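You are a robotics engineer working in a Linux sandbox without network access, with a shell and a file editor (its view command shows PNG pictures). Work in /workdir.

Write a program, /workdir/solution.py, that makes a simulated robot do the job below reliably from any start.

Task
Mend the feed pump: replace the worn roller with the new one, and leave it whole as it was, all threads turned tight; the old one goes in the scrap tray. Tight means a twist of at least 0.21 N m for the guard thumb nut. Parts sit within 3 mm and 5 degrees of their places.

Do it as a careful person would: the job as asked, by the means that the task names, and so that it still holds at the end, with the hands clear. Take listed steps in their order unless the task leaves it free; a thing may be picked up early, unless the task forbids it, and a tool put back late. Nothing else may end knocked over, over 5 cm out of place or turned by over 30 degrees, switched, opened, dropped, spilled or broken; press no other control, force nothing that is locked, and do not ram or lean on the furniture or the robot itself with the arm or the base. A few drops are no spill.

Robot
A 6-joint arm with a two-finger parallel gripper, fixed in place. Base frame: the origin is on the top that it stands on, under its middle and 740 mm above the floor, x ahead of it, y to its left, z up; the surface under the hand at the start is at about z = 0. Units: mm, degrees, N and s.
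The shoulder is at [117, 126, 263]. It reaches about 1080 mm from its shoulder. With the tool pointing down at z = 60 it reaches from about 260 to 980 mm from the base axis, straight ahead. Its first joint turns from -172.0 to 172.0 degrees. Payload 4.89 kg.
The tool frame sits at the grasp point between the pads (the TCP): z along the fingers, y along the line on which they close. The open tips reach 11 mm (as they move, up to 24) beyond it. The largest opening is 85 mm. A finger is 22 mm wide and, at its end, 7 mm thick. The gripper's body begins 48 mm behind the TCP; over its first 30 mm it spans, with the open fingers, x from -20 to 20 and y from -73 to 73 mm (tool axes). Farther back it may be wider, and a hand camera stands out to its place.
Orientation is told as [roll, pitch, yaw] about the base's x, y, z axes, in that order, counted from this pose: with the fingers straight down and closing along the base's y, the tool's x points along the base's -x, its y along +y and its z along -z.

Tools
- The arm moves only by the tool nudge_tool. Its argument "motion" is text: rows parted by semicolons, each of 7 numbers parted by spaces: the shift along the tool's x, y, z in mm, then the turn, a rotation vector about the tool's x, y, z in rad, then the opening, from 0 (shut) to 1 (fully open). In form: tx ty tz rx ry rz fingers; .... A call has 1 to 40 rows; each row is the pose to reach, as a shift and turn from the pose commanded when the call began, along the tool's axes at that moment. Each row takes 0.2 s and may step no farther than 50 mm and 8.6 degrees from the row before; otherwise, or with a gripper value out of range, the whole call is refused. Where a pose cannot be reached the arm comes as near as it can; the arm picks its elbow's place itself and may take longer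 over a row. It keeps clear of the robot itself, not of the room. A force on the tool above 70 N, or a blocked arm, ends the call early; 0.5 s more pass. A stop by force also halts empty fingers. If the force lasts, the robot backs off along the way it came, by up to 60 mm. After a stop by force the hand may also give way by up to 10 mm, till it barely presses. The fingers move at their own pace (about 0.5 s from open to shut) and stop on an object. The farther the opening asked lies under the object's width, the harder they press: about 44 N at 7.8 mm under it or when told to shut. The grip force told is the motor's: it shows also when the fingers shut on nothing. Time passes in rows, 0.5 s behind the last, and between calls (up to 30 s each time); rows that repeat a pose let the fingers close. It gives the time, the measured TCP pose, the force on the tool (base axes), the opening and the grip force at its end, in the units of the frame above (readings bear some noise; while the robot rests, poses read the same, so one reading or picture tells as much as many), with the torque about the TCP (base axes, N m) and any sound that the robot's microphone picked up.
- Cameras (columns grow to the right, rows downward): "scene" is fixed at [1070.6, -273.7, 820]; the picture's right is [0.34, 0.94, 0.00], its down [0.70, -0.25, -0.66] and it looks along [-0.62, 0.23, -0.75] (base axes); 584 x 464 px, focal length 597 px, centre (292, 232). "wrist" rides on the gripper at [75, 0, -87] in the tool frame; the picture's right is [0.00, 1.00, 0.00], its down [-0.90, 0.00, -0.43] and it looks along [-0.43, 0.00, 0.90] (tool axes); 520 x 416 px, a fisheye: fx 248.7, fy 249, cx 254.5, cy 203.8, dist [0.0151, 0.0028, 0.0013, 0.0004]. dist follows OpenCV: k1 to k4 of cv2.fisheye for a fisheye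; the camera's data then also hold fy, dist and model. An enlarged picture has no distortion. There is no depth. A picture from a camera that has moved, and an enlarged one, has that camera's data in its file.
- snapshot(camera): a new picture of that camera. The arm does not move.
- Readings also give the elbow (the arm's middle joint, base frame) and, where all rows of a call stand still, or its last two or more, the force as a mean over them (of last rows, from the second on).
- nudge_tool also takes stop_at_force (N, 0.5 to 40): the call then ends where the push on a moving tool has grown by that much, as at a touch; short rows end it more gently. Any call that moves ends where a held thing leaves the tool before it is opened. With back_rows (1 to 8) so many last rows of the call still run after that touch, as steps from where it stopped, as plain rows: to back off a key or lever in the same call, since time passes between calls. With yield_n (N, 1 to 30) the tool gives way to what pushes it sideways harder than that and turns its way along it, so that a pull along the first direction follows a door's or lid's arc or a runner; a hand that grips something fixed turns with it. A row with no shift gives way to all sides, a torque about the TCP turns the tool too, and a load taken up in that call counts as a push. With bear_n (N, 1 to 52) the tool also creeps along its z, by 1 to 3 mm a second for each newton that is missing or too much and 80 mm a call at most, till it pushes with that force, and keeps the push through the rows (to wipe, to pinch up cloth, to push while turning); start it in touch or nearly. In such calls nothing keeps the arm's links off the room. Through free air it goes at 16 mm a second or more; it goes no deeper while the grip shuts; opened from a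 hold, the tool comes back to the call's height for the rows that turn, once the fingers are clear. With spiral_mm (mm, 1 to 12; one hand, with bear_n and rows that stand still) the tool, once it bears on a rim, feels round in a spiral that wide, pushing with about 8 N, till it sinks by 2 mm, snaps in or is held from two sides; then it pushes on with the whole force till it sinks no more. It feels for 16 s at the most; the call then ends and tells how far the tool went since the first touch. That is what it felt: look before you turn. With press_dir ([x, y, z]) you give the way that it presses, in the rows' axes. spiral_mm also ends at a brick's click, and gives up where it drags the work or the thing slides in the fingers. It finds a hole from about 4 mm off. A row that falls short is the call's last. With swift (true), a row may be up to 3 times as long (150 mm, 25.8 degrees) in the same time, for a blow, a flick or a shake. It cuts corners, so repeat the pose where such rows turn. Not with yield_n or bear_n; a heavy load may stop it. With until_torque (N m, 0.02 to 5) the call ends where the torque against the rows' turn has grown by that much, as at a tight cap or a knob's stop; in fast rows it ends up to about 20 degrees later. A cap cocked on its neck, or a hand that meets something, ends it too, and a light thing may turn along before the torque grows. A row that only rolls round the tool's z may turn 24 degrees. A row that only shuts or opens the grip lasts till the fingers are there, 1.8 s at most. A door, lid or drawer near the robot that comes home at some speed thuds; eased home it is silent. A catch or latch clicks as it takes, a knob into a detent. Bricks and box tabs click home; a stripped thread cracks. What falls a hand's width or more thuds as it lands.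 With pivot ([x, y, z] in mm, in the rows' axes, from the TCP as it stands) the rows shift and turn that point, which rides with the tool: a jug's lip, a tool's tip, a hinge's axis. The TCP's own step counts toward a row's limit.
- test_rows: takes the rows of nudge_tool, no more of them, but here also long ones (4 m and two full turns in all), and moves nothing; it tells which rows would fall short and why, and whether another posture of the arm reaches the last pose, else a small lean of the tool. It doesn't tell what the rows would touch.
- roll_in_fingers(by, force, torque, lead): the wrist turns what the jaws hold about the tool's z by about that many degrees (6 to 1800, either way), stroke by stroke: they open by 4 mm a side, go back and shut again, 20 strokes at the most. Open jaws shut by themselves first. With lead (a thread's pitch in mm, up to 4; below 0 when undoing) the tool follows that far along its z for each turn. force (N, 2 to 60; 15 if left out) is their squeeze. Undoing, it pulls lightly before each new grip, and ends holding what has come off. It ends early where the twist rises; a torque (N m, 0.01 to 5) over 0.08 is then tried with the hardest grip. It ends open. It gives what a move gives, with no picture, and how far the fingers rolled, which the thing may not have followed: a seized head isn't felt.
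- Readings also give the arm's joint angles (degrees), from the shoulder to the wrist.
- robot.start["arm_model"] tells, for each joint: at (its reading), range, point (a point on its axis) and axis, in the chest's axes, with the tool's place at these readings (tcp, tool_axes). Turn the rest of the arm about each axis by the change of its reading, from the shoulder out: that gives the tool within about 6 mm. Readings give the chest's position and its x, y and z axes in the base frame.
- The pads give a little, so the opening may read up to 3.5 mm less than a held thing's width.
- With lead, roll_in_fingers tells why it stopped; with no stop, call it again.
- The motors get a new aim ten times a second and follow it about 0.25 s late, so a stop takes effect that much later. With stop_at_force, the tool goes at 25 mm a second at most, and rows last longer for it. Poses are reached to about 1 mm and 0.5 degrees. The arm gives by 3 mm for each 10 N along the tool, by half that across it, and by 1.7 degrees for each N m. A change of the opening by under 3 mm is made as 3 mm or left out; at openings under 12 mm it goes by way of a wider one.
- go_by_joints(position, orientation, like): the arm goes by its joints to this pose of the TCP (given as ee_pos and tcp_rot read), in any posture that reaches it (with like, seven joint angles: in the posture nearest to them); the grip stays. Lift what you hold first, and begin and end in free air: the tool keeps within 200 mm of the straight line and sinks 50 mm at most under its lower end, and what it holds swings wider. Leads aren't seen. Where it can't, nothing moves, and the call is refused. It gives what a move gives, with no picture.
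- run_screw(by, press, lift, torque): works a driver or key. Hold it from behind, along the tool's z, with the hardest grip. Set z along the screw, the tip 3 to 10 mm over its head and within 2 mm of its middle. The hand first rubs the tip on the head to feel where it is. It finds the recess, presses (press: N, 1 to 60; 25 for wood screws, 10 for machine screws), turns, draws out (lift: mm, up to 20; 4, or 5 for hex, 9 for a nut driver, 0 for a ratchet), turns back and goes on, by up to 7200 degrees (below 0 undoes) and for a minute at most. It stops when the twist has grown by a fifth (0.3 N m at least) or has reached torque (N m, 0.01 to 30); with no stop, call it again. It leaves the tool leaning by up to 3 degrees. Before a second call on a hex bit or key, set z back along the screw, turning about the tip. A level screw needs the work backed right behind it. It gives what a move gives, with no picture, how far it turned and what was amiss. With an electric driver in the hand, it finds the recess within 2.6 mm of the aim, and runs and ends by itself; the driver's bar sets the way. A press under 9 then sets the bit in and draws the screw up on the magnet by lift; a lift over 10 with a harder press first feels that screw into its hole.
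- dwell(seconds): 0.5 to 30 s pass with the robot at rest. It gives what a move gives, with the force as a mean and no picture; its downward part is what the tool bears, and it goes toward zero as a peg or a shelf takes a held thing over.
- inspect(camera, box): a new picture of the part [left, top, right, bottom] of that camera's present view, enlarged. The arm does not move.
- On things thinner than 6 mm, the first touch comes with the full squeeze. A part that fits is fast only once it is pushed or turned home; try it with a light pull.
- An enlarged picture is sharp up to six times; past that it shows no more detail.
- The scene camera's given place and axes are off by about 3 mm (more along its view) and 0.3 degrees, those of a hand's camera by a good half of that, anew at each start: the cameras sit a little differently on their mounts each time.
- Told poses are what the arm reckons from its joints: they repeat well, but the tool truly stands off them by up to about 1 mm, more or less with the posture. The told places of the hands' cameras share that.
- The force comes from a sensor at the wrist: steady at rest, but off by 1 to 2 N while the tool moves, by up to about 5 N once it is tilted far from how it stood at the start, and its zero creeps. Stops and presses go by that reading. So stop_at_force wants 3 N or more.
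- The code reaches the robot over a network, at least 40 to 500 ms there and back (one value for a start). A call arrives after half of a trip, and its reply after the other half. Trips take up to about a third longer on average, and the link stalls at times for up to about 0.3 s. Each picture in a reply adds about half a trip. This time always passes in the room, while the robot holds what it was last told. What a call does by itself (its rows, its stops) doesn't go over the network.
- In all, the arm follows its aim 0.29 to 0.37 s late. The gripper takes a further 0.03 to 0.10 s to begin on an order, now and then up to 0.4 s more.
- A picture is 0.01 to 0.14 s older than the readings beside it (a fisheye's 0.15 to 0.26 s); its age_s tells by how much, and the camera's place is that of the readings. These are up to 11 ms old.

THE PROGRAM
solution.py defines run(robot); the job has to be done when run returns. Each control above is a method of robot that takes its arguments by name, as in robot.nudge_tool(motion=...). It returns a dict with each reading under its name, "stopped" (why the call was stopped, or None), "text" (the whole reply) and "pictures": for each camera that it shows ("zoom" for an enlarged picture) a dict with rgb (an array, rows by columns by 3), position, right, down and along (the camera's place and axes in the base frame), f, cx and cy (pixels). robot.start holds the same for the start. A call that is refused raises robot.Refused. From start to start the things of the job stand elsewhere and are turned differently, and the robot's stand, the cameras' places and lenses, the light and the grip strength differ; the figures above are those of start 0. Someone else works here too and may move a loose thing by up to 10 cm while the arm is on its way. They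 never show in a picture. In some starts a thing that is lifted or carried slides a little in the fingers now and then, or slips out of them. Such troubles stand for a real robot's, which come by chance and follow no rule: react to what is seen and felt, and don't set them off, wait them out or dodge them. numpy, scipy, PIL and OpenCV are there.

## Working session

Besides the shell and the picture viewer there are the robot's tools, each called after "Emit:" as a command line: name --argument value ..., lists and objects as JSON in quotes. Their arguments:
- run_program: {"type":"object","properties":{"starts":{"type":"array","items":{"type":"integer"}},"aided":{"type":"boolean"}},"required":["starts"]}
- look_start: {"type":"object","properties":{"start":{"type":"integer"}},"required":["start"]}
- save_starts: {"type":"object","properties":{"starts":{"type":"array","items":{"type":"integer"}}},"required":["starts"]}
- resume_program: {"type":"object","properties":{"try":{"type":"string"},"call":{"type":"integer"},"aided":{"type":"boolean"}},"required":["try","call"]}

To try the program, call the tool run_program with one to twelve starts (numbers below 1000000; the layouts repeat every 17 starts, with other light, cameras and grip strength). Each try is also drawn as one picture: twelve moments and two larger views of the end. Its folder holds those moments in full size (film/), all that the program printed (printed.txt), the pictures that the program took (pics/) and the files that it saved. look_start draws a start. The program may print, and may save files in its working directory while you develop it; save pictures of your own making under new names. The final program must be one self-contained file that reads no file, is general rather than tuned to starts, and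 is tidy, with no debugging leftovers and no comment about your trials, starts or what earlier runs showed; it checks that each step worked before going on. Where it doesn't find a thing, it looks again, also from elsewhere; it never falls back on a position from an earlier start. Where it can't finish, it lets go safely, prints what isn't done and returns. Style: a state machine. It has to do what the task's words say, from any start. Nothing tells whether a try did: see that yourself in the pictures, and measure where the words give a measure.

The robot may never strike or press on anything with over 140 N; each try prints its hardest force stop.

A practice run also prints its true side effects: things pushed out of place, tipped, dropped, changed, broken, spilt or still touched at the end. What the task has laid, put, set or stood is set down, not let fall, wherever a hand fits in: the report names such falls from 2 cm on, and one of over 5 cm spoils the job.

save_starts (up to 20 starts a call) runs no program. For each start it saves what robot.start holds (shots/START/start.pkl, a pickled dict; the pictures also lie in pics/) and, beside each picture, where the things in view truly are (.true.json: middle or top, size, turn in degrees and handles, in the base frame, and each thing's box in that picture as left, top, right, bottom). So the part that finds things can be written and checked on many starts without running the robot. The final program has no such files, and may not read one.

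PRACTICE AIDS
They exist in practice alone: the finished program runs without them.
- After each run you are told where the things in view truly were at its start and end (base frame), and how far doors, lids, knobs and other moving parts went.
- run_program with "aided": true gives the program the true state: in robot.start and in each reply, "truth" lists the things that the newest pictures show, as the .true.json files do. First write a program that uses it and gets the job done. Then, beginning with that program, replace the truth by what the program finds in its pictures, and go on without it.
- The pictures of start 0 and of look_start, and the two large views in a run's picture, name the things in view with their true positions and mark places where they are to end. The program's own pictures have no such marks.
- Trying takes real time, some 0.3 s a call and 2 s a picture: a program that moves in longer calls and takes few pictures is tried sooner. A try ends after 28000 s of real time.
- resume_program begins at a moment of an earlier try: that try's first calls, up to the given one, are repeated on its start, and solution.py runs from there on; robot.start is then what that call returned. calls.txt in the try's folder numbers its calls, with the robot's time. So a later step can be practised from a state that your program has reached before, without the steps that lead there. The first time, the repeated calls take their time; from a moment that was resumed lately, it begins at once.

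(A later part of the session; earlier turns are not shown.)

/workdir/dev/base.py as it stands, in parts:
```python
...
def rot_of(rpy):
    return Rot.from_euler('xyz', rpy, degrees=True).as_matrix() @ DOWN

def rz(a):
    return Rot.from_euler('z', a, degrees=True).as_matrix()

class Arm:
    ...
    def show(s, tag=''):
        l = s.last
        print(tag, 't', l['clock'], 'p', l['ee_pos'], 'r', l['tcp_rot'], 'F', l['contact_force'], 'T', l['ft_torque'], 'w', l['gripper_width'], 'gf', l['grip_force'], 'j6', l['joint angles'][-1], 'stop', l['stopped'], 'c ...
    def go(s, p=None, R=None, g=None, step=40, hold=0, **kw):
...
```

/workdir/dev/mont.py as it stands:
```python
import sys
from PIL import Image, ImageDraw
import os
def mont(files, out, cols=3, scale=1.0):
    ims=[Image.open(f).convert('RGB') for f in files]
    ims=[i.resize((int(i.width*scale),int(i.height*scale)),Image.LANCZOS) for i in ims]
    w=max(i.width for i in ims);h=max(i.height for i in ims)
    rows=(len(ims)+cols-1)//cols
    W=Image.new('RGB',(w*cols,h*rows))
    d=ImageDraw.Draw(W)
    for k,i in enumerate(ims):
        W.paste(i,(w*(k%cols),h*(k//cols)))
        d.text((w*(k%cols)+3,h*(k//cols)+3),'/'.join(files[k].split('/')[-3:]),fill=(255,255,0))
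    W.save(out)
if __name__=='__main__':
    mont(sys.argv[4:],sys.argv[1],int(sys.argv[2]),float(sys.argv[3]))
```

View /tmp/m.png

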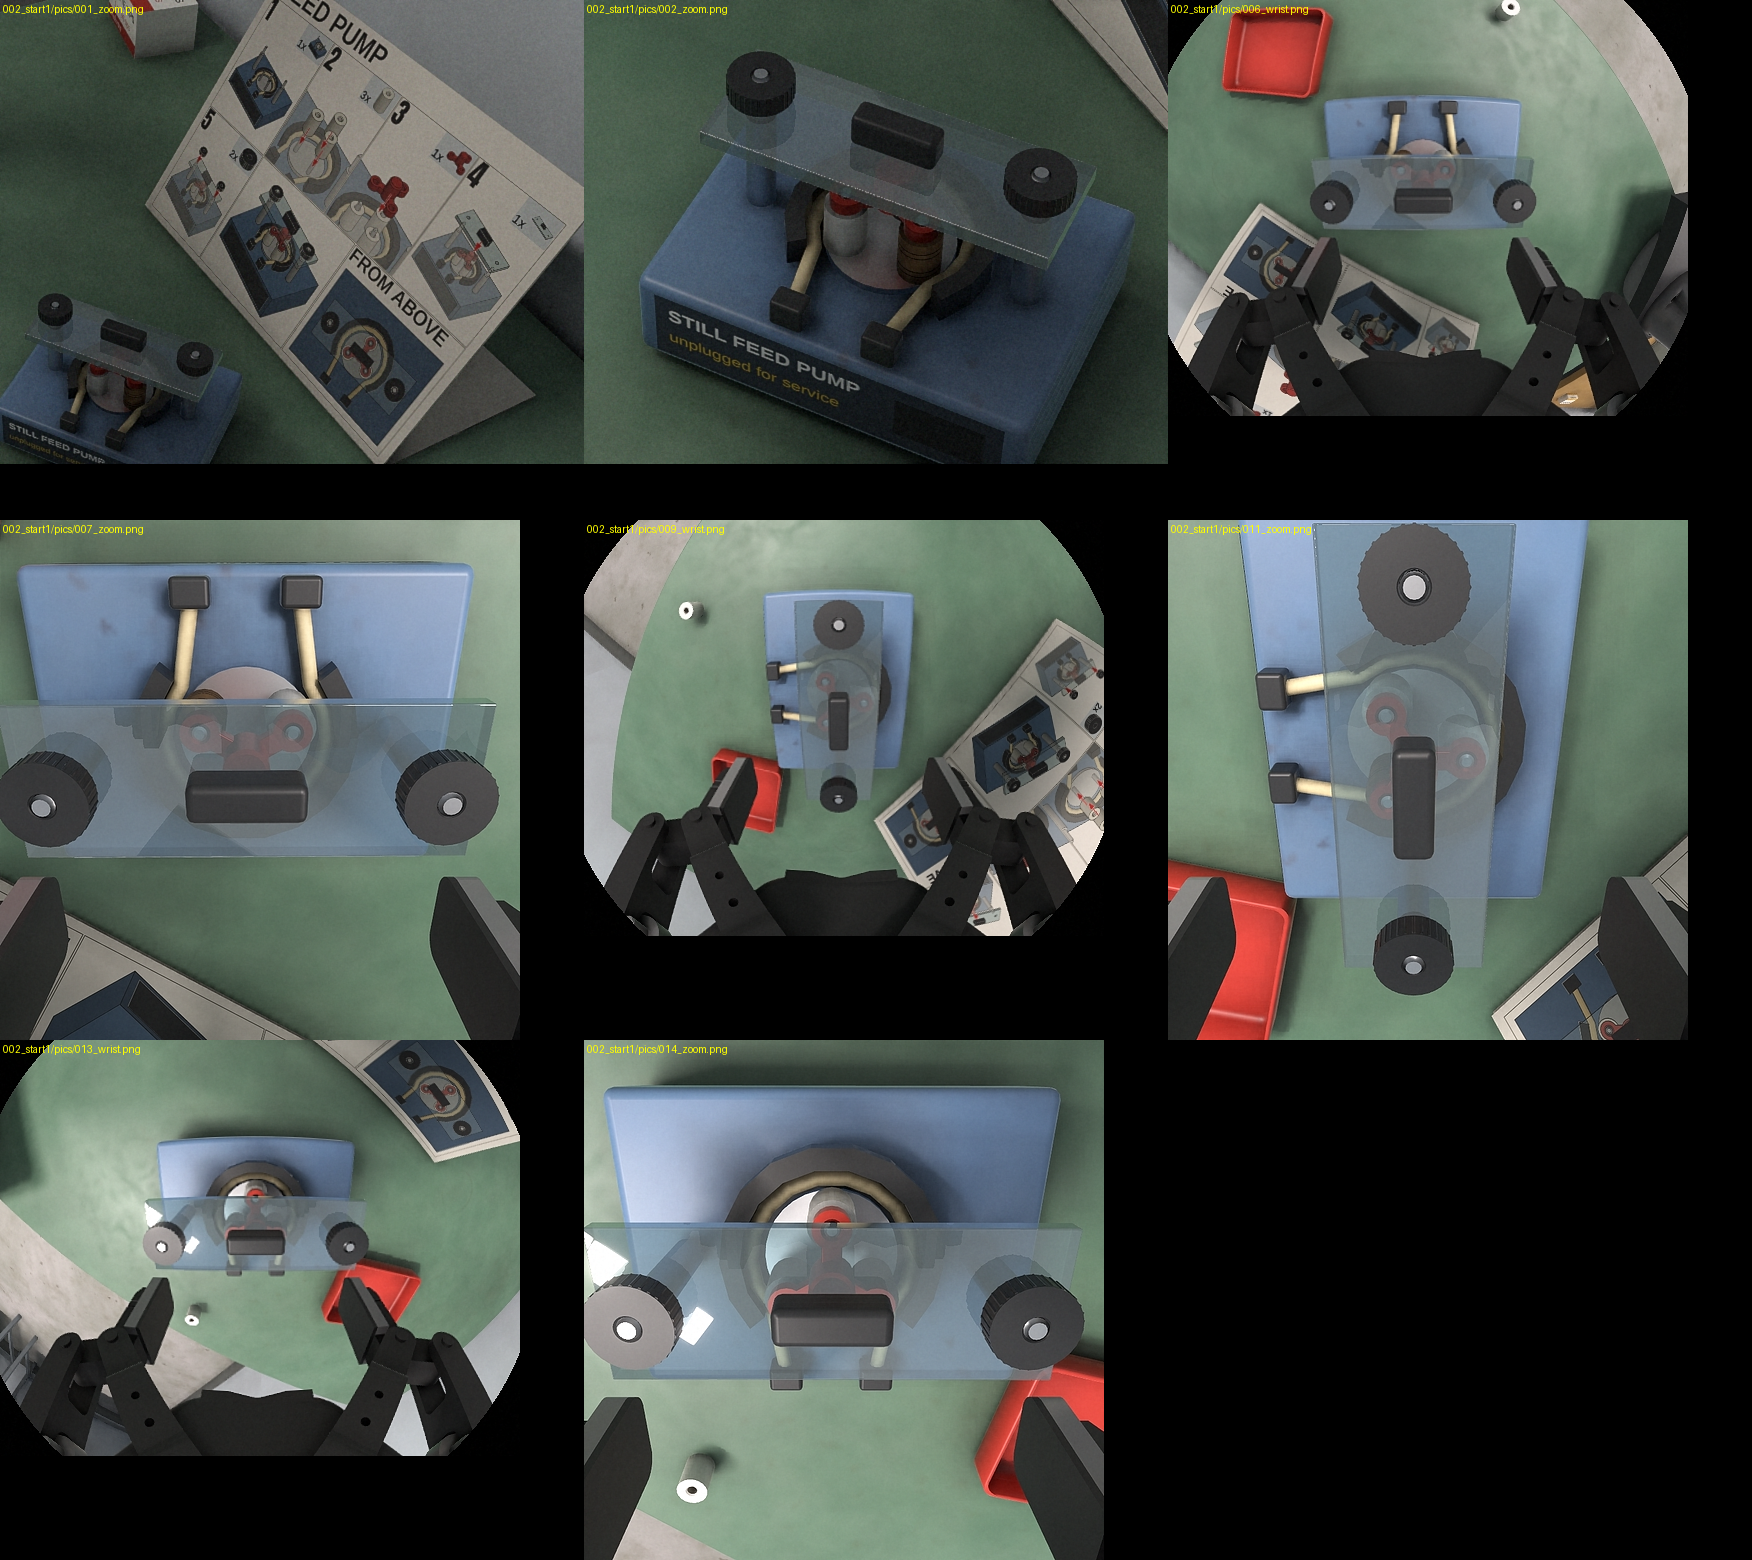

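```bash
cd /workdir; cat dev/base.py > solution.py; cat >> solution.py <<'EOF'

def run(robot):
    a = Arm(robot)
    T = robot.start['truth']
    d = [t for t in T if t['name'] == 'feed pump drive'][0]
    c = np.array(d['centre']); c[2] = 0
    yaw = d['yaw']
    L = [t for t in T if t['name'] == 'feed pump leaflet'][0]
    lc = np.array(L['centre']); ly = L['yaw']
    a.go(c + [0, 0, 330])
    a.go(lc + rz(ly) @ [0, -200, 170], rot_of([0, -25, ly + 90])); a.show()
    robot.snapshot(camera='wrist')
    for x in (100, 200, 300):
      for y in (60, 160):
        robot.inspect(camera='wrist', box=[x, y, x+130, y+110])
    a.go(c + [0, 0, 330], rot_of([0, 0, yaw+90]))
    a.go(c + rz(yaw) @ [0, -110, 175], rot_of([0, -40, yaw + 90])); a.show()
    robot.snapshot(camera='wrist')
    robot.inspect(camera='wrist', box=[160, 130, 350, 290])
    a.go(c + rz(yaw) @ [0, -130, 100], rot_of([0, -50, yaw + 90])); a.show()
    robot.snapshot(camera='wrist')
    robot.inspect(camera='wrist', box=[160, 100, 350, 260])
    robot.inspect(camera='wrist', box=[210, 130, 300, 210])
    robot.inspect(camera='wrist', box=[140, 110, 230, 190])
EOF
```

```text
(no output)
```

Emit:
run_program --starts '[2]' --aided true

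```text
start 2: the program ran to its end; ended at 16 s after 18 calls; force stops 0; side effects: none; picture: runs/003_start2/film.png
truly, at the start (base frame, mm): feed pump drive middle [570.0, -153.0, 69.0], turned 50.0 degrees; roller middle [554.0, -139.0, 73.0], turned 50.0 degrees; roller middle [567.0, -173.0, 73.0], turned 50.0 degrees; roller middle [326.0, -37.0, 13.0], turned 36.0 degrees; rotor spider middle [566.0, -149.0, 97.0], turned 50.0 degrees; rotor guard middle [570.0, -153.0, 125.0], turned 50.0 degrees; guard thumb nut middle [528.0, -203.0, 128.0], turned 50.0 degrees; guard thumb nut middle [612.0, -102.0, 128.0], turned 50.0 degrees; worn roller middle [590.0, -145.0, 73.0], turned 50.0 degrees; scrap tray inside top [793.0, -205.0, 4.0], turned -7.0 degrees; feed pump leaflet middle [512.0, 127.0, 133.0], turned 4.0 degrees
truly, at the end (base frame, mm): feed pump drive middle [570.0, -153.0, 69.0], turned 50.0 degrees; roller middle [554.0, -139.0, 73.0], turned 50.0 degrees; roller middle [567.0, -173.0, 73.0], turned 50.0 degrees; roller middle [326.0, -37.0, 13.0], turned 36.0 degrees; rotor spider middle [566.0, -149.0, 97.0], turned 50.0 degrees; rotor guard middle [570.0, -153.0, 125.0], turned 50.0 degrees; guard thumb nut middle [528.0, -203.0, 128.0], turned 50.0 degrees; guard thumb nut middle [612.0, -102.0, 128.0], turned 50.0 degrees; worn roller middle [590.0, -145.0, 73.0], turned 50.0 degrees; scrap tray inside top [793.0, -205.0, 4.0], turned -7.0 degrees; scrap tray middle [793.0, -205.0, 15.0], turned -7.0 degrees; feed pump leaflet middle [512.0, 127.0, 133.0], turned 4.0 degrees
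 t 5.1 p [525.9, -72.2, 303.4] r [0.0, -25.1, 93.9] F [0.0, 0.6, 0.8] T [-0.12, 0.04, 0.01] w 85.3 gf 0.1 j6 -132.4 stop None cmd [526.  -72.5 303. ]
 t 12.0 p [653.4, -223.3, 174.9] r [0.1, -40.1, 139.6] F [-0.4, 0.1, -0.4] T [0.05, 0.04, -0.05] w 85.3 gf 0.1 j6 -175.3 stop None cmd [ 654.3 -223.7  175. ]
 t 14.1 p [669.8, -235.4, 100.7] r [1.6, -50.0, 138.3] F [1.0, -0.7, -0.3] T [0.11, 0.17, 0.01] w 85.3 gf 0.0 j6 -175.3 stop None cmd [ 669.6 -236.6  100. ]
```

```bash
cd /workdir; ls runs/003_start2/pics/*.png; python3 dev/mont.py /tmp/m.png 3 1 $(ls runs/003_start2/pics/*.png | tail -n +3 | head -7);  python3 dev/mont.py /tmp/m2.png 3 1.2 $(ls runs/003_start2/pics/*.png | tail -n 6)
```

```text
runs/003_start2/pics/000_scene.png
runs/003_start2/pics/000_wrist.png
runs/003_start2/pics/004_wrist.png
runs/003_start2/pics/005_zoom.png
runs/003_start2/pics/006_zoom.png
runs/003_start2/pics/007_zoom.png
runs/003_start2/pics/008_zoom.png
runs/003_start2/pics/009_zoom.png
runs/003_start2/pics/010_zoom.png
runs/003_start2/pics/014_wrist.png
runs/003_start2/pics/015_zoom.png
runs/003_start2/pics/017_wrist.png
runs/003_start2/pics/018_zoom.png
runs/003_start2/pics/019_zoom.png
runs/003_start2/pics/020_zoom.png
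```

View /tmp/m.png

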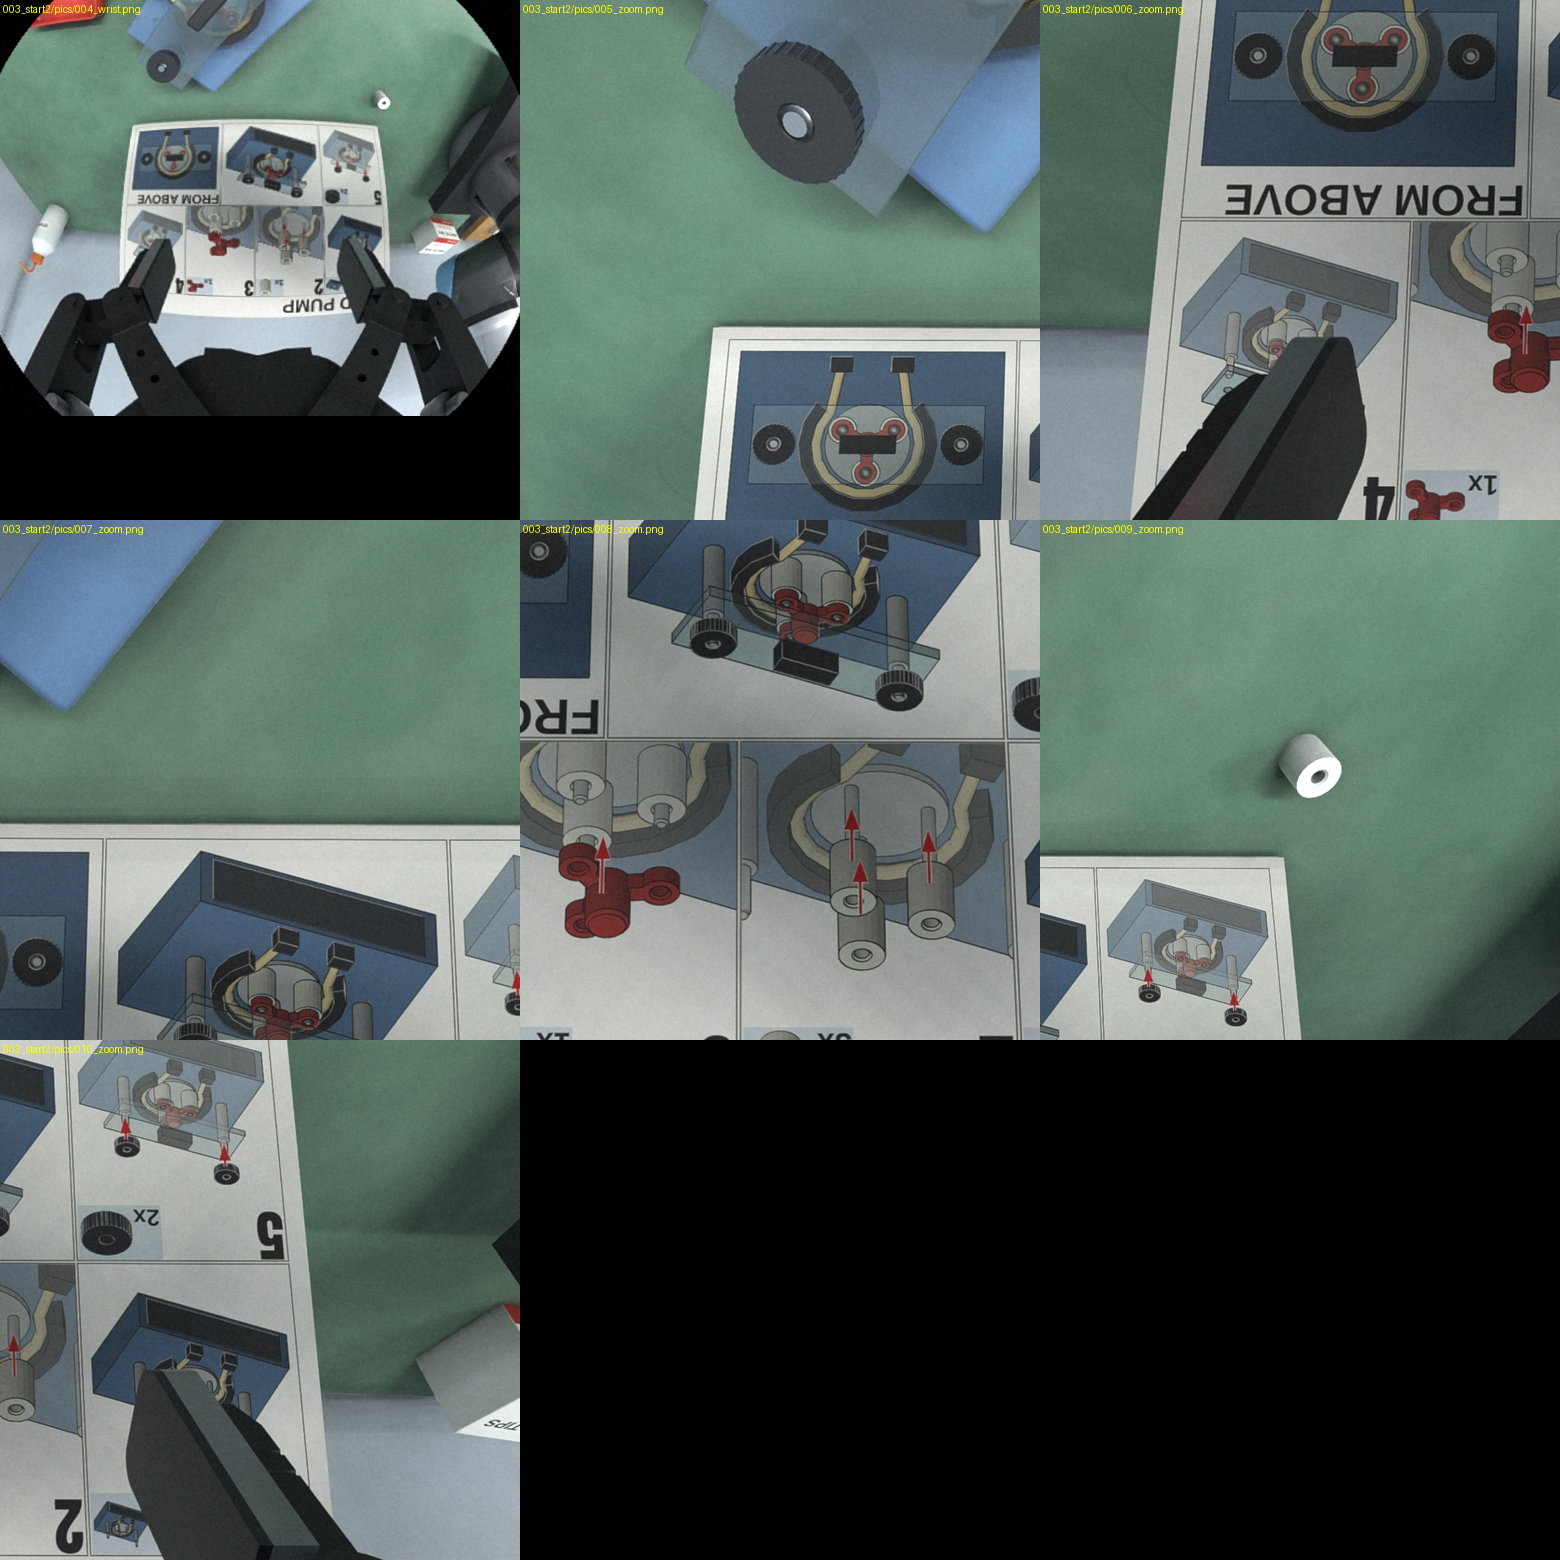

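View /tmp/m2.png

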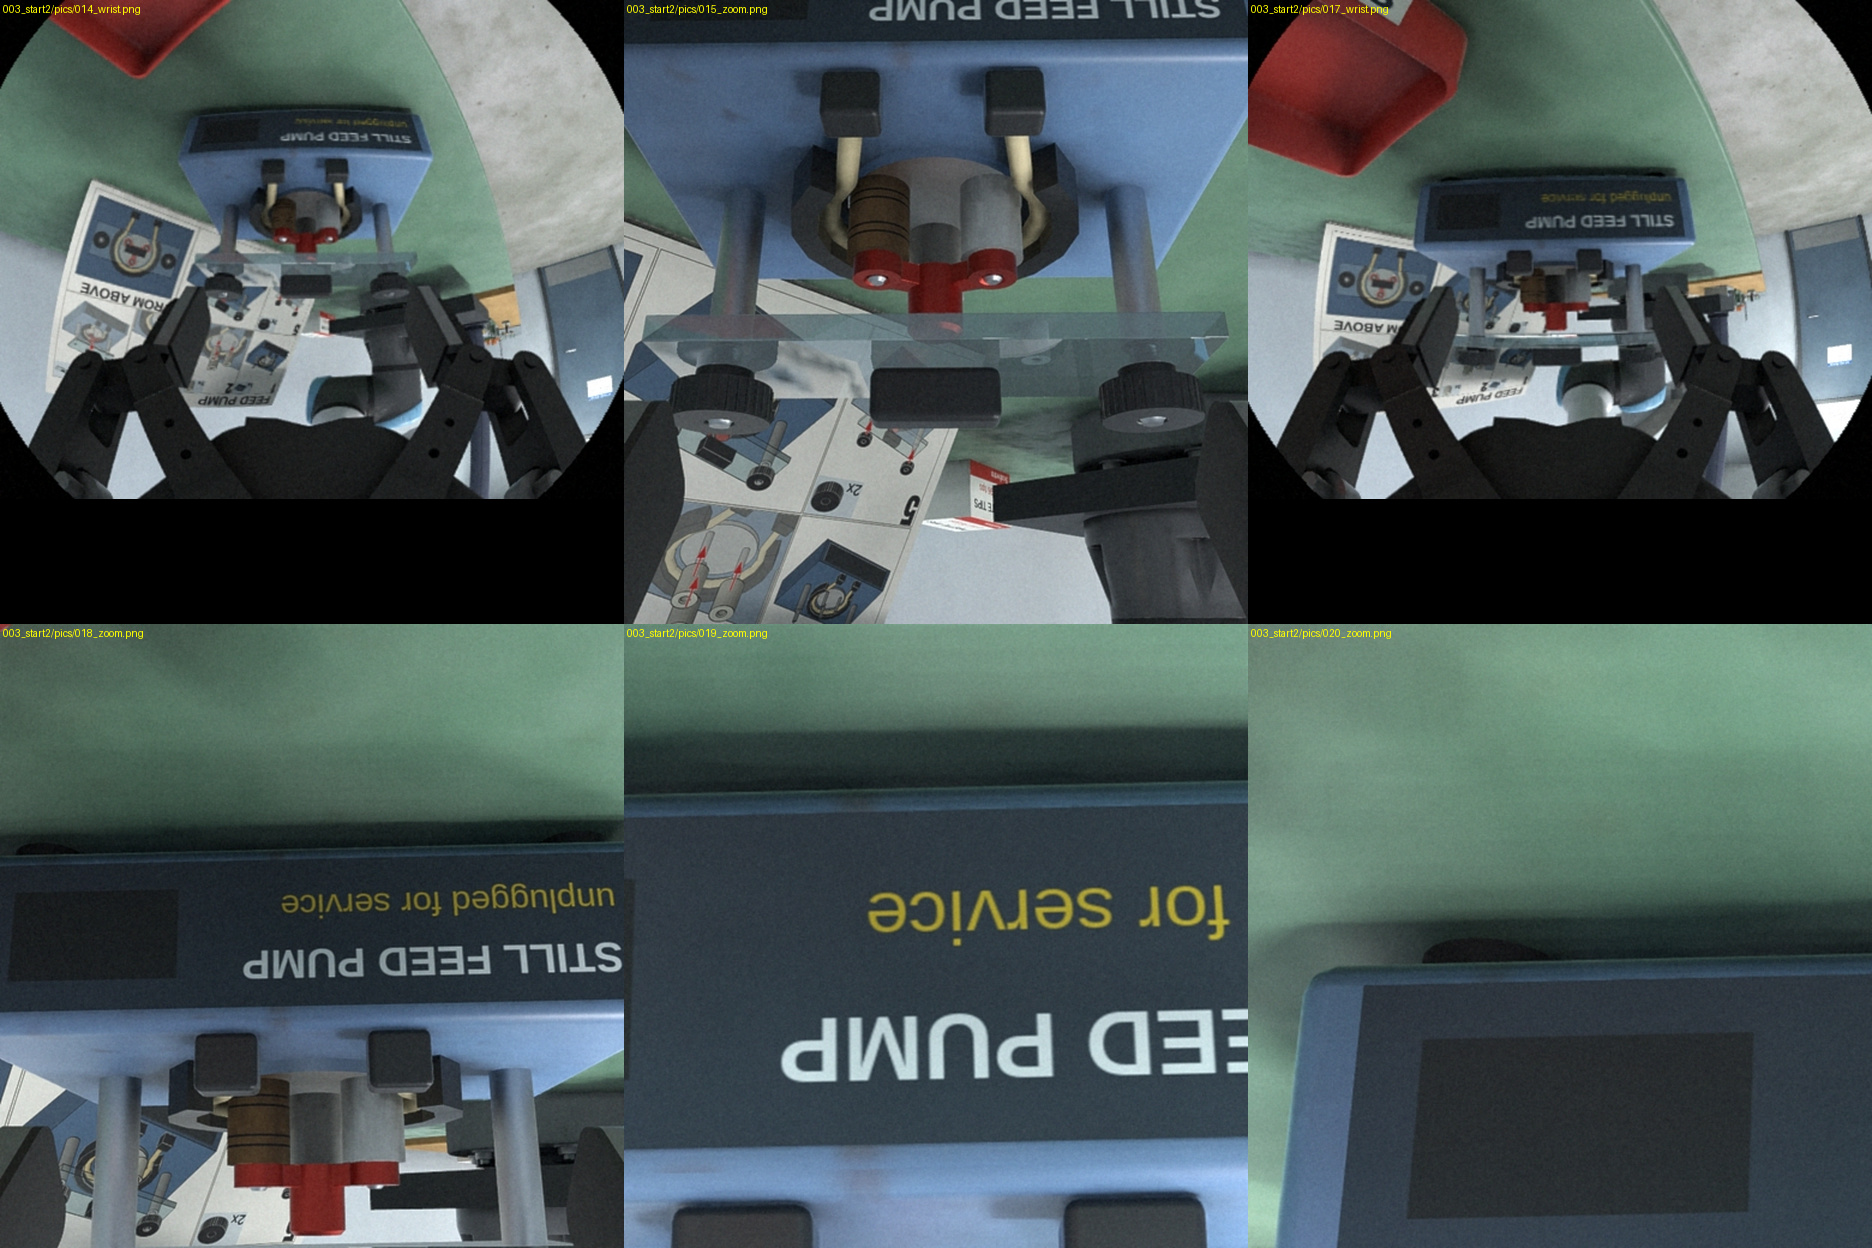

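```bash
cd /workdir; cat dev/base.py > solution.py; cat >> solution.py <<'EOF'

def run(robot):
    a = Arm(robot)
    T = robot.start['truth']
    d = [t for t in T if t['name'] == 'feed pump drive'][0]
    c = np.array(d['centre']); c[2] = 0
    yaw = d['yaw']
    n = c + rz(yaw) @ [-66, 0, 0]
    a.go(n + [0, 0, 200], rot_of([0, 0, yaw]), g=46/85); a.show()
    robot.inspect(camera='wrist', box=[190, 160, 320, 290])
    a.go(n + [0, 0, 148], hold=2); a.show()
    robot.snapshot(camera='wrist')
    robot.inspect(camera='wrist', box=[190, 190, 320, 320])
    robot.inspect(camera='scene', box=[240, 190, 340, 290])
    for k in range(4):
        r = robot.roll_in_fingers(by=-1800, lead=-1.25)
        a.last = r
        print(r['text'], r['stopped'])
        robot.inspect(camera='wrist', box=[190, 190, 320, 320])
        if r['grip_force'] > 3: break
    robot.inspect(camera='scene', box=[240, 190, 340, 290])
    print([t for t in r['truth'] if 'nut' in t['name']])
EOF
```

```text
(no output)
```

Emit:
run_program --starts '[2]' --aided true

```text
start 2: the program ran to its end; ended at 194 s after 13 calls; force stops 0; side effects: hp nut0 is still touched; picture: runs/004_start2/film.png
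truly, at the start (base frame, mm): feed pump drive middle [570.0, -153.0, 69.0], turned 50.0 degrees; roller middle [554.0, -139.0, 73.0], turned 50.0 degrees; roller middle [567.0, -173.0, 73.0], turned 50.0 degrees; roller middle [326.0, -37.0, 13.0], turned 36.0 degrees; rotor spider middle [566.0, -149.0, 97.0], turned 50.0 degrees; rotor guard middle [570.0, -153.0, 125.0], turned 50.0 degrees; guard thumb nut middle [528.0, -203.0, 128.0], turned 50.0 degrees; guard thumb nut middle [612.0, -102.0, 128.0], turned 50.0 degrees; worn roller middle [590.0, -145.0, 73.0], turned 50.0 degrees; scrap tray inside top [793.0, -205.0, 4.0], turned -7.0 degrees; feed pump leaflet middle [512.0, 127.0, 133.0], turned 4.0 degrees
truly, at the end (base frame, mm): feed pump drive middle [569.0, -153.0, 69.0], turned 50.0 degrees; roller middle [553.0, -139.0, 73.0], turned 50.0 degrees; roller middle [566.0, -173.0, 73.0], turned 50.0 degrees; rotor spider middle [565.0, -149.0, 97.0], turned 50.0 degrees; rotor guard middle [569.0, -153.0, 125.0], turned 50.0 degrees; guard thumb nut middle [527.0, -203.0, 140.0], turned 111.0 degrees; guard thumb nut middle [612.0, -102.0, 128.0], turned 50.0 degrees; worn roller middle [589.0, -145.0, 73.0], turned 50.0 degrees; scrap tray inside top [793.0, -205.0, 4.0], turned -7.0 degrees; scrap tray middle [793.0, -205.0, 15.0], turned -7.0 degrees; feed pump leaflet middle [512.0, 127.0, 133.0], turned 4.0 degrees
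 t 2.2 p [527.1, -203.4, 200.3] r [0.2, 0.1, 49.8] F [-0.5, 0.7, 0.0] T [-0.12, -0.08, 0.0] w 46.3 gf 0.0 j6 -88.6 stop None cmd [ 527.6 -203.6  200. ]
 t 4.4 p [527.3, -203.5, 148.3] r [0.2, 0.2, 49.7] F [-0.4, 0.0, 0.8] T [-0.01, -0.05, -0.01] w 46.3 gf 0.0 j6 -88.4 stop None cmd [ 527.6 -203.6  148. ]
clock: 69.3
ee_pos: [527.8, -203.1, 151.5]
tcp_rot: [-0.5, -0.1, 109.7]
contact_force: [-0.8, 0.9, 0.2]
mean force: [-0.92, 0.9, -0.11]
ft_torque: [-0.13, -0.11, -0.02]
gripper_width: 44.7
grip_force: 0.1
joint angles: [-38.9, 15.8, 0.0, 119.6, 135.5, 89.5, -148.7]
elbow: [154.1, -66.8, 672.0]
chest position: [0.1, -0.0, 262.9]
chest axes: [[1.0, 0.0, 0.0], [0.0, 1.0, 0.0], [0.0, 0.0, 1.0]]
fingers rolled: -780.0
strokes: 5 None
clock: 132.7
ee_pos: [527.5, -202.1, 153.5]
tcp_rot: [0.5, -0.2, 109.8]
contact_force: [-1.1, 0.1, -0.1]
mean force: [-1.16, -0.04, -0.16]
ft_torque: [-0.02, -0.17, 0.01]
gripper_width: 44.7
grip_force: 0.0
joint angles: [-38.5, 15.7, 0.0, 119.0, 134.3, 90.3, -148.3]
elbow: [154.0, -65.8, 672.0]
chest position: [0.1, -0.0, 262.9]
chest axes: [[1.0, 0.0, 0.0], [0.0, 1.0, 0.0], [0.0, 0.0, 1.0]]
fingers rolled: -720.0
strokes: 5 None
clock: 193.2
ee_pos: [527.4, -203.4, 160.7]
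tcp_rot: [0.5, 0.1, 109.7]
contact_force: [-0.4, 0.7, -0.7]
ft_torque: [-0.12, -0.06, 0.01]
gripper_width: 29.9
grip_force: 43.7
joint angles: [-38.5, 14.9, 0.0, 118.8, 133.5, 90.4, -148.2]
elbow: [150.0, -62.9, 674.1]
chest position: [0.1, -0.0, 262.9]
chest axes: [[1.0, 0.0, 0.0], [0.0, 1.0, 0.0], [0.0, 0.0, 1.0]]
fingers rolled: -720.0
strokes: 5
stopped: it has come off its thread and is still held it has come off its thread and is still held
[{'name': 'guard thumb nut', 'centre': [527.0, -203.0, 140.0], 'size': [30.0, 30.0, 16.0], 'yaw': 111.0, 'tilt': 1, 'foot_top_z': [132.0, 149.0]}, {'name': 'guard thumb nut', 'centre': [612.0, -102.0, 128.0], 'size': [30.0, 30.0, 16.0], 'yaw': 50.0, 'tilt': 0, 'foot_top_z': [120.0, 136.0]}]
```

```bash
cd /workdir; python3 dev/mont.py /tmp/m.png 4 0.8 $(ls runs/004_start2/pics/*.png | tail -n +3)
```

```text
(no output)
```

View /tmp/m.png

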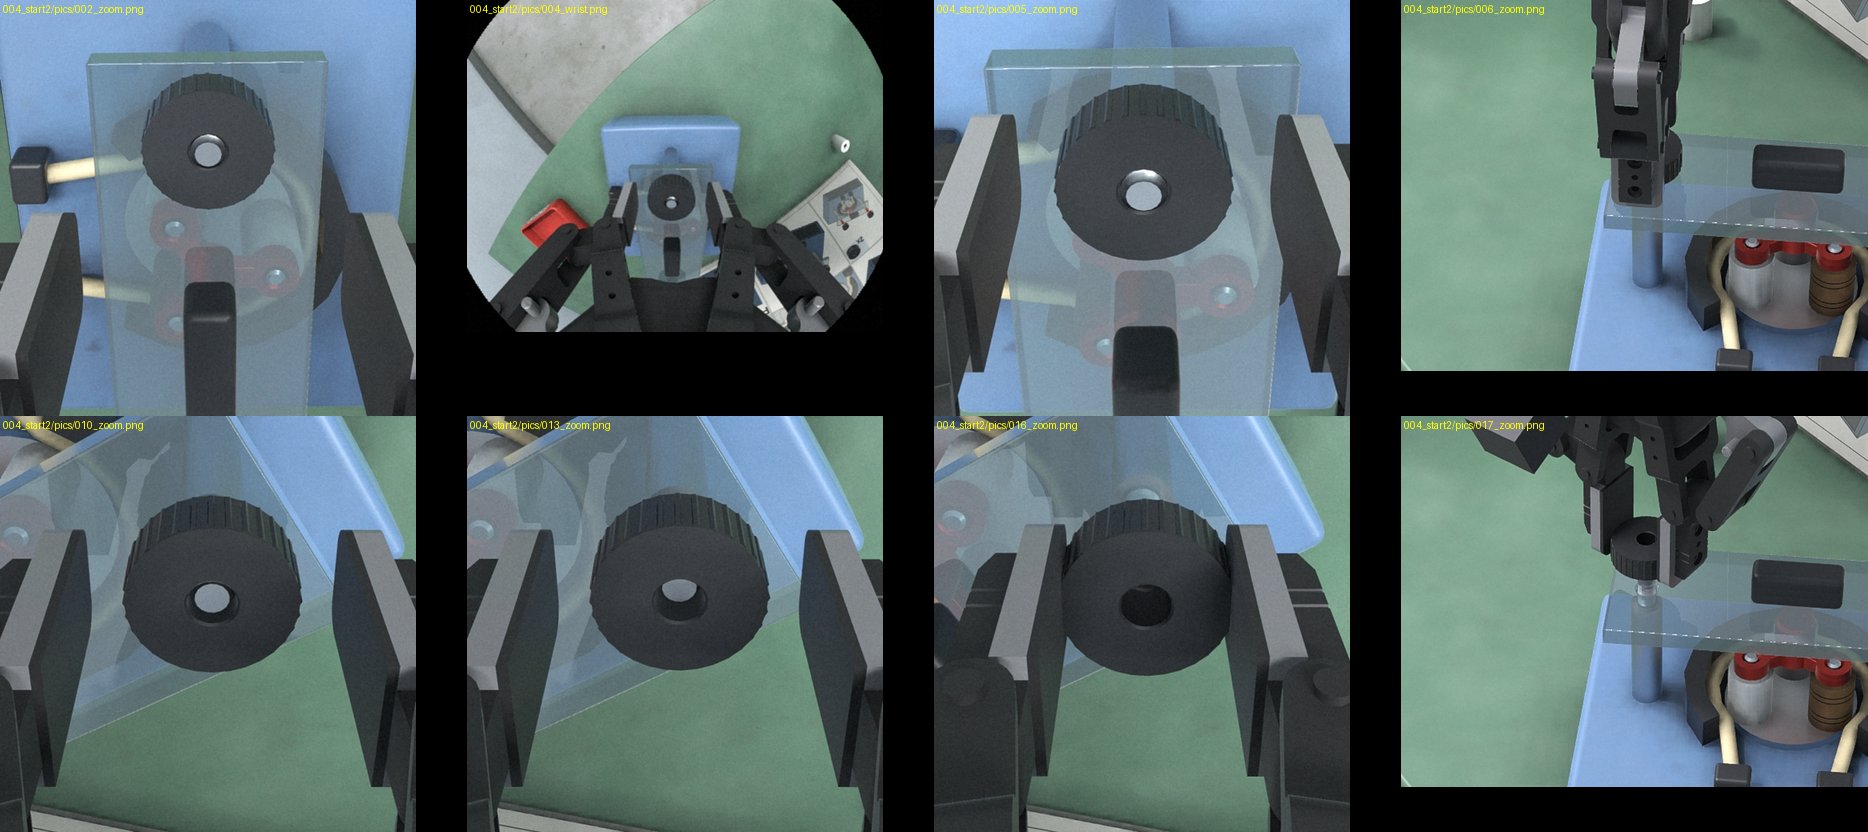

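```bash
cd /workdir; cat > dev/rect.py <<'EOF'
import pickle, json, numpy as np, cv2
def project(c, P):
    R=np.array([c['right'],c['down'],c['along']],float)
    q=(P-np.array(c['position']))@R.T
    if c.get('model')=='fisheye':
        r=np.hypot(q[...,0],q[...,1]); th=np.arctan2(r,q[...,2]); k=c['dist']
        td=th*(1+k[0]*th**2+k[1]*th**4+k[2]*th**6+k[3]*th**8)
        s=td/np.maximum(r,1e-9)
        return np.stack([c['cx']+c['f']*q[...,0]*s,c['cy']+c['fy']*q[...,1]*s],-1)
    return np.stack([c['cx']+c['f']*q[...,0]/q[...,2],c['cy']+c['f']*q[...,1]/q[...,2]],-1)
if __name__=='__main__':
    ims=[]
    for i in range(17):
        s=pickle.load(open(f'shots/{i}/start.pkl','rb'))
        xs=np.arange(-100,1100,3.);ys=np.arange(500,-800,-3.)
        X,Y=np.meshgrid(xs,ys);P=np.stack([X,Y,0*X],-1)
        c=s['pictures']['scene'];uv=project(c,P).astype('f4')
        im=cv2.remap(c['rgb'],uv[...,0],uv[...,1],cv2.INTER_LINEAR)
        T=json.load(open(f'shots/{i}/pics/000_scene.true.json'))['things']+json.load(open(f'shots/{i}/pics/000_wrist.true.json'))['things']
        f=lambda x,y:(int((x+100)/3),int((500-y)/3))
        for t in T:
            if t['name'] in('feed pump drive','feed pump leaflet','scrap tray') or (t['name']=='roller' and t['centre'][2]<30):
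                b=cv2.boxPoints(((t['centre'][0],t['centre'][1]),(t['size'][0],t['size'][1]),t['yaw']))
                cv2.polylines(im,[np.array([f(*p) for p in b])],True,(255,255,0),1)
        cv2.circle(im,f(0,0),4,(255,0,255),-1);cv2.circle(im,f(0,0),100,(255,0,255),1);cv2.circle(im,f(0,0),270,(255,0,255),1)
        cv2.putText(im,str(i),(5,20),0,.7,(255,255,0),2)
        ims.append(im)
    ims+=[ims[0]*0]*3
    cv2.imwrite('/tmp/m.png',np.vstack([np.hstack(ims[k*5:k*5+5]) for k in range(4)])[...,::-1])
EOF
python3 dev/rect.py; grep -E " 13.0\] " /tmp/truth.txt
```

```text
    roller [219.0, -200.0, 13.0] [20.0, 20.0, 26.0] 17.0 loc [-275.  109.   13.]
    roller [387.0, -437.0, 13.0] [20.0, 20.0, 26.0] 141.0 loc [ -92. -172.   13.]
    roller [326.0, -37.0, 13.0] [20.0, 20.0, 26.0] 36.0 loc [-68. 261.  13.]
    roller [548.0, -118.0, 13.0] [20.0, 20.0, 26.0] 121.0 loc [132.  94.  13.]
    roller [273.0, -120.0, 13.0] [20.0, 20.0, 26.0] -9.0 loc [-192.   64.   13.]
    roller [324.0, -273.0, 13.0] [20.0, 20.0, 26.0] 86.0 loc [ -40. -227.   13.]
    roller [347.0, -367.0, 13.0] [20.0, 20.0, 26.0] 90.0 loc [-125. -104.   13.]
    roller [314.0, -175.0, 13.0] [20.0, 20.0, 26.0] 67.0 loc [-181.  206.   13.]
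    roller [247.0, -315.0, 13.0] [20.0, 20.0, 26.0] -167.0 loc [-357.  -91.   13.]
    roller [270.0, -231.0, 13.0] [20.0, 20.0, 26.0] -55.0 loc [-220.  -35.   13.]
    roller [355.0, -226.0, 13.0] [20.0, 20.0, 26.0] -95.0 loc [-91. 134.  13.]
    roller [318.0, -130.0, 13.0] [20.0, 20.0, 26.0] 69.0 loc [ -96. -218.   13.]
    roller [455.0, -158.0, 13.0] [20.0, 20.0, 26.0] 104.0 loc [-137.  -62.   13.]
    roller [320.0, 70.0, 13.0] [20.0, 20.0, 26.0] -166.0 loc [-199.  194.   13.]
    roller [470.0, 68.0, 13.0] [20.0, 20.0, 26.0] 108.0 loc [ 20. 125.  13.]
    roller [336.0, -363.0, 13.0] [20.0, 20.0, 26.0] -148.0 loc [-167. -192.   13.]
    roller [267.0, -139.0, 13.0] [20.0, 20.0, 26.0] 140.0 loc [-136. -178.   13.]
```

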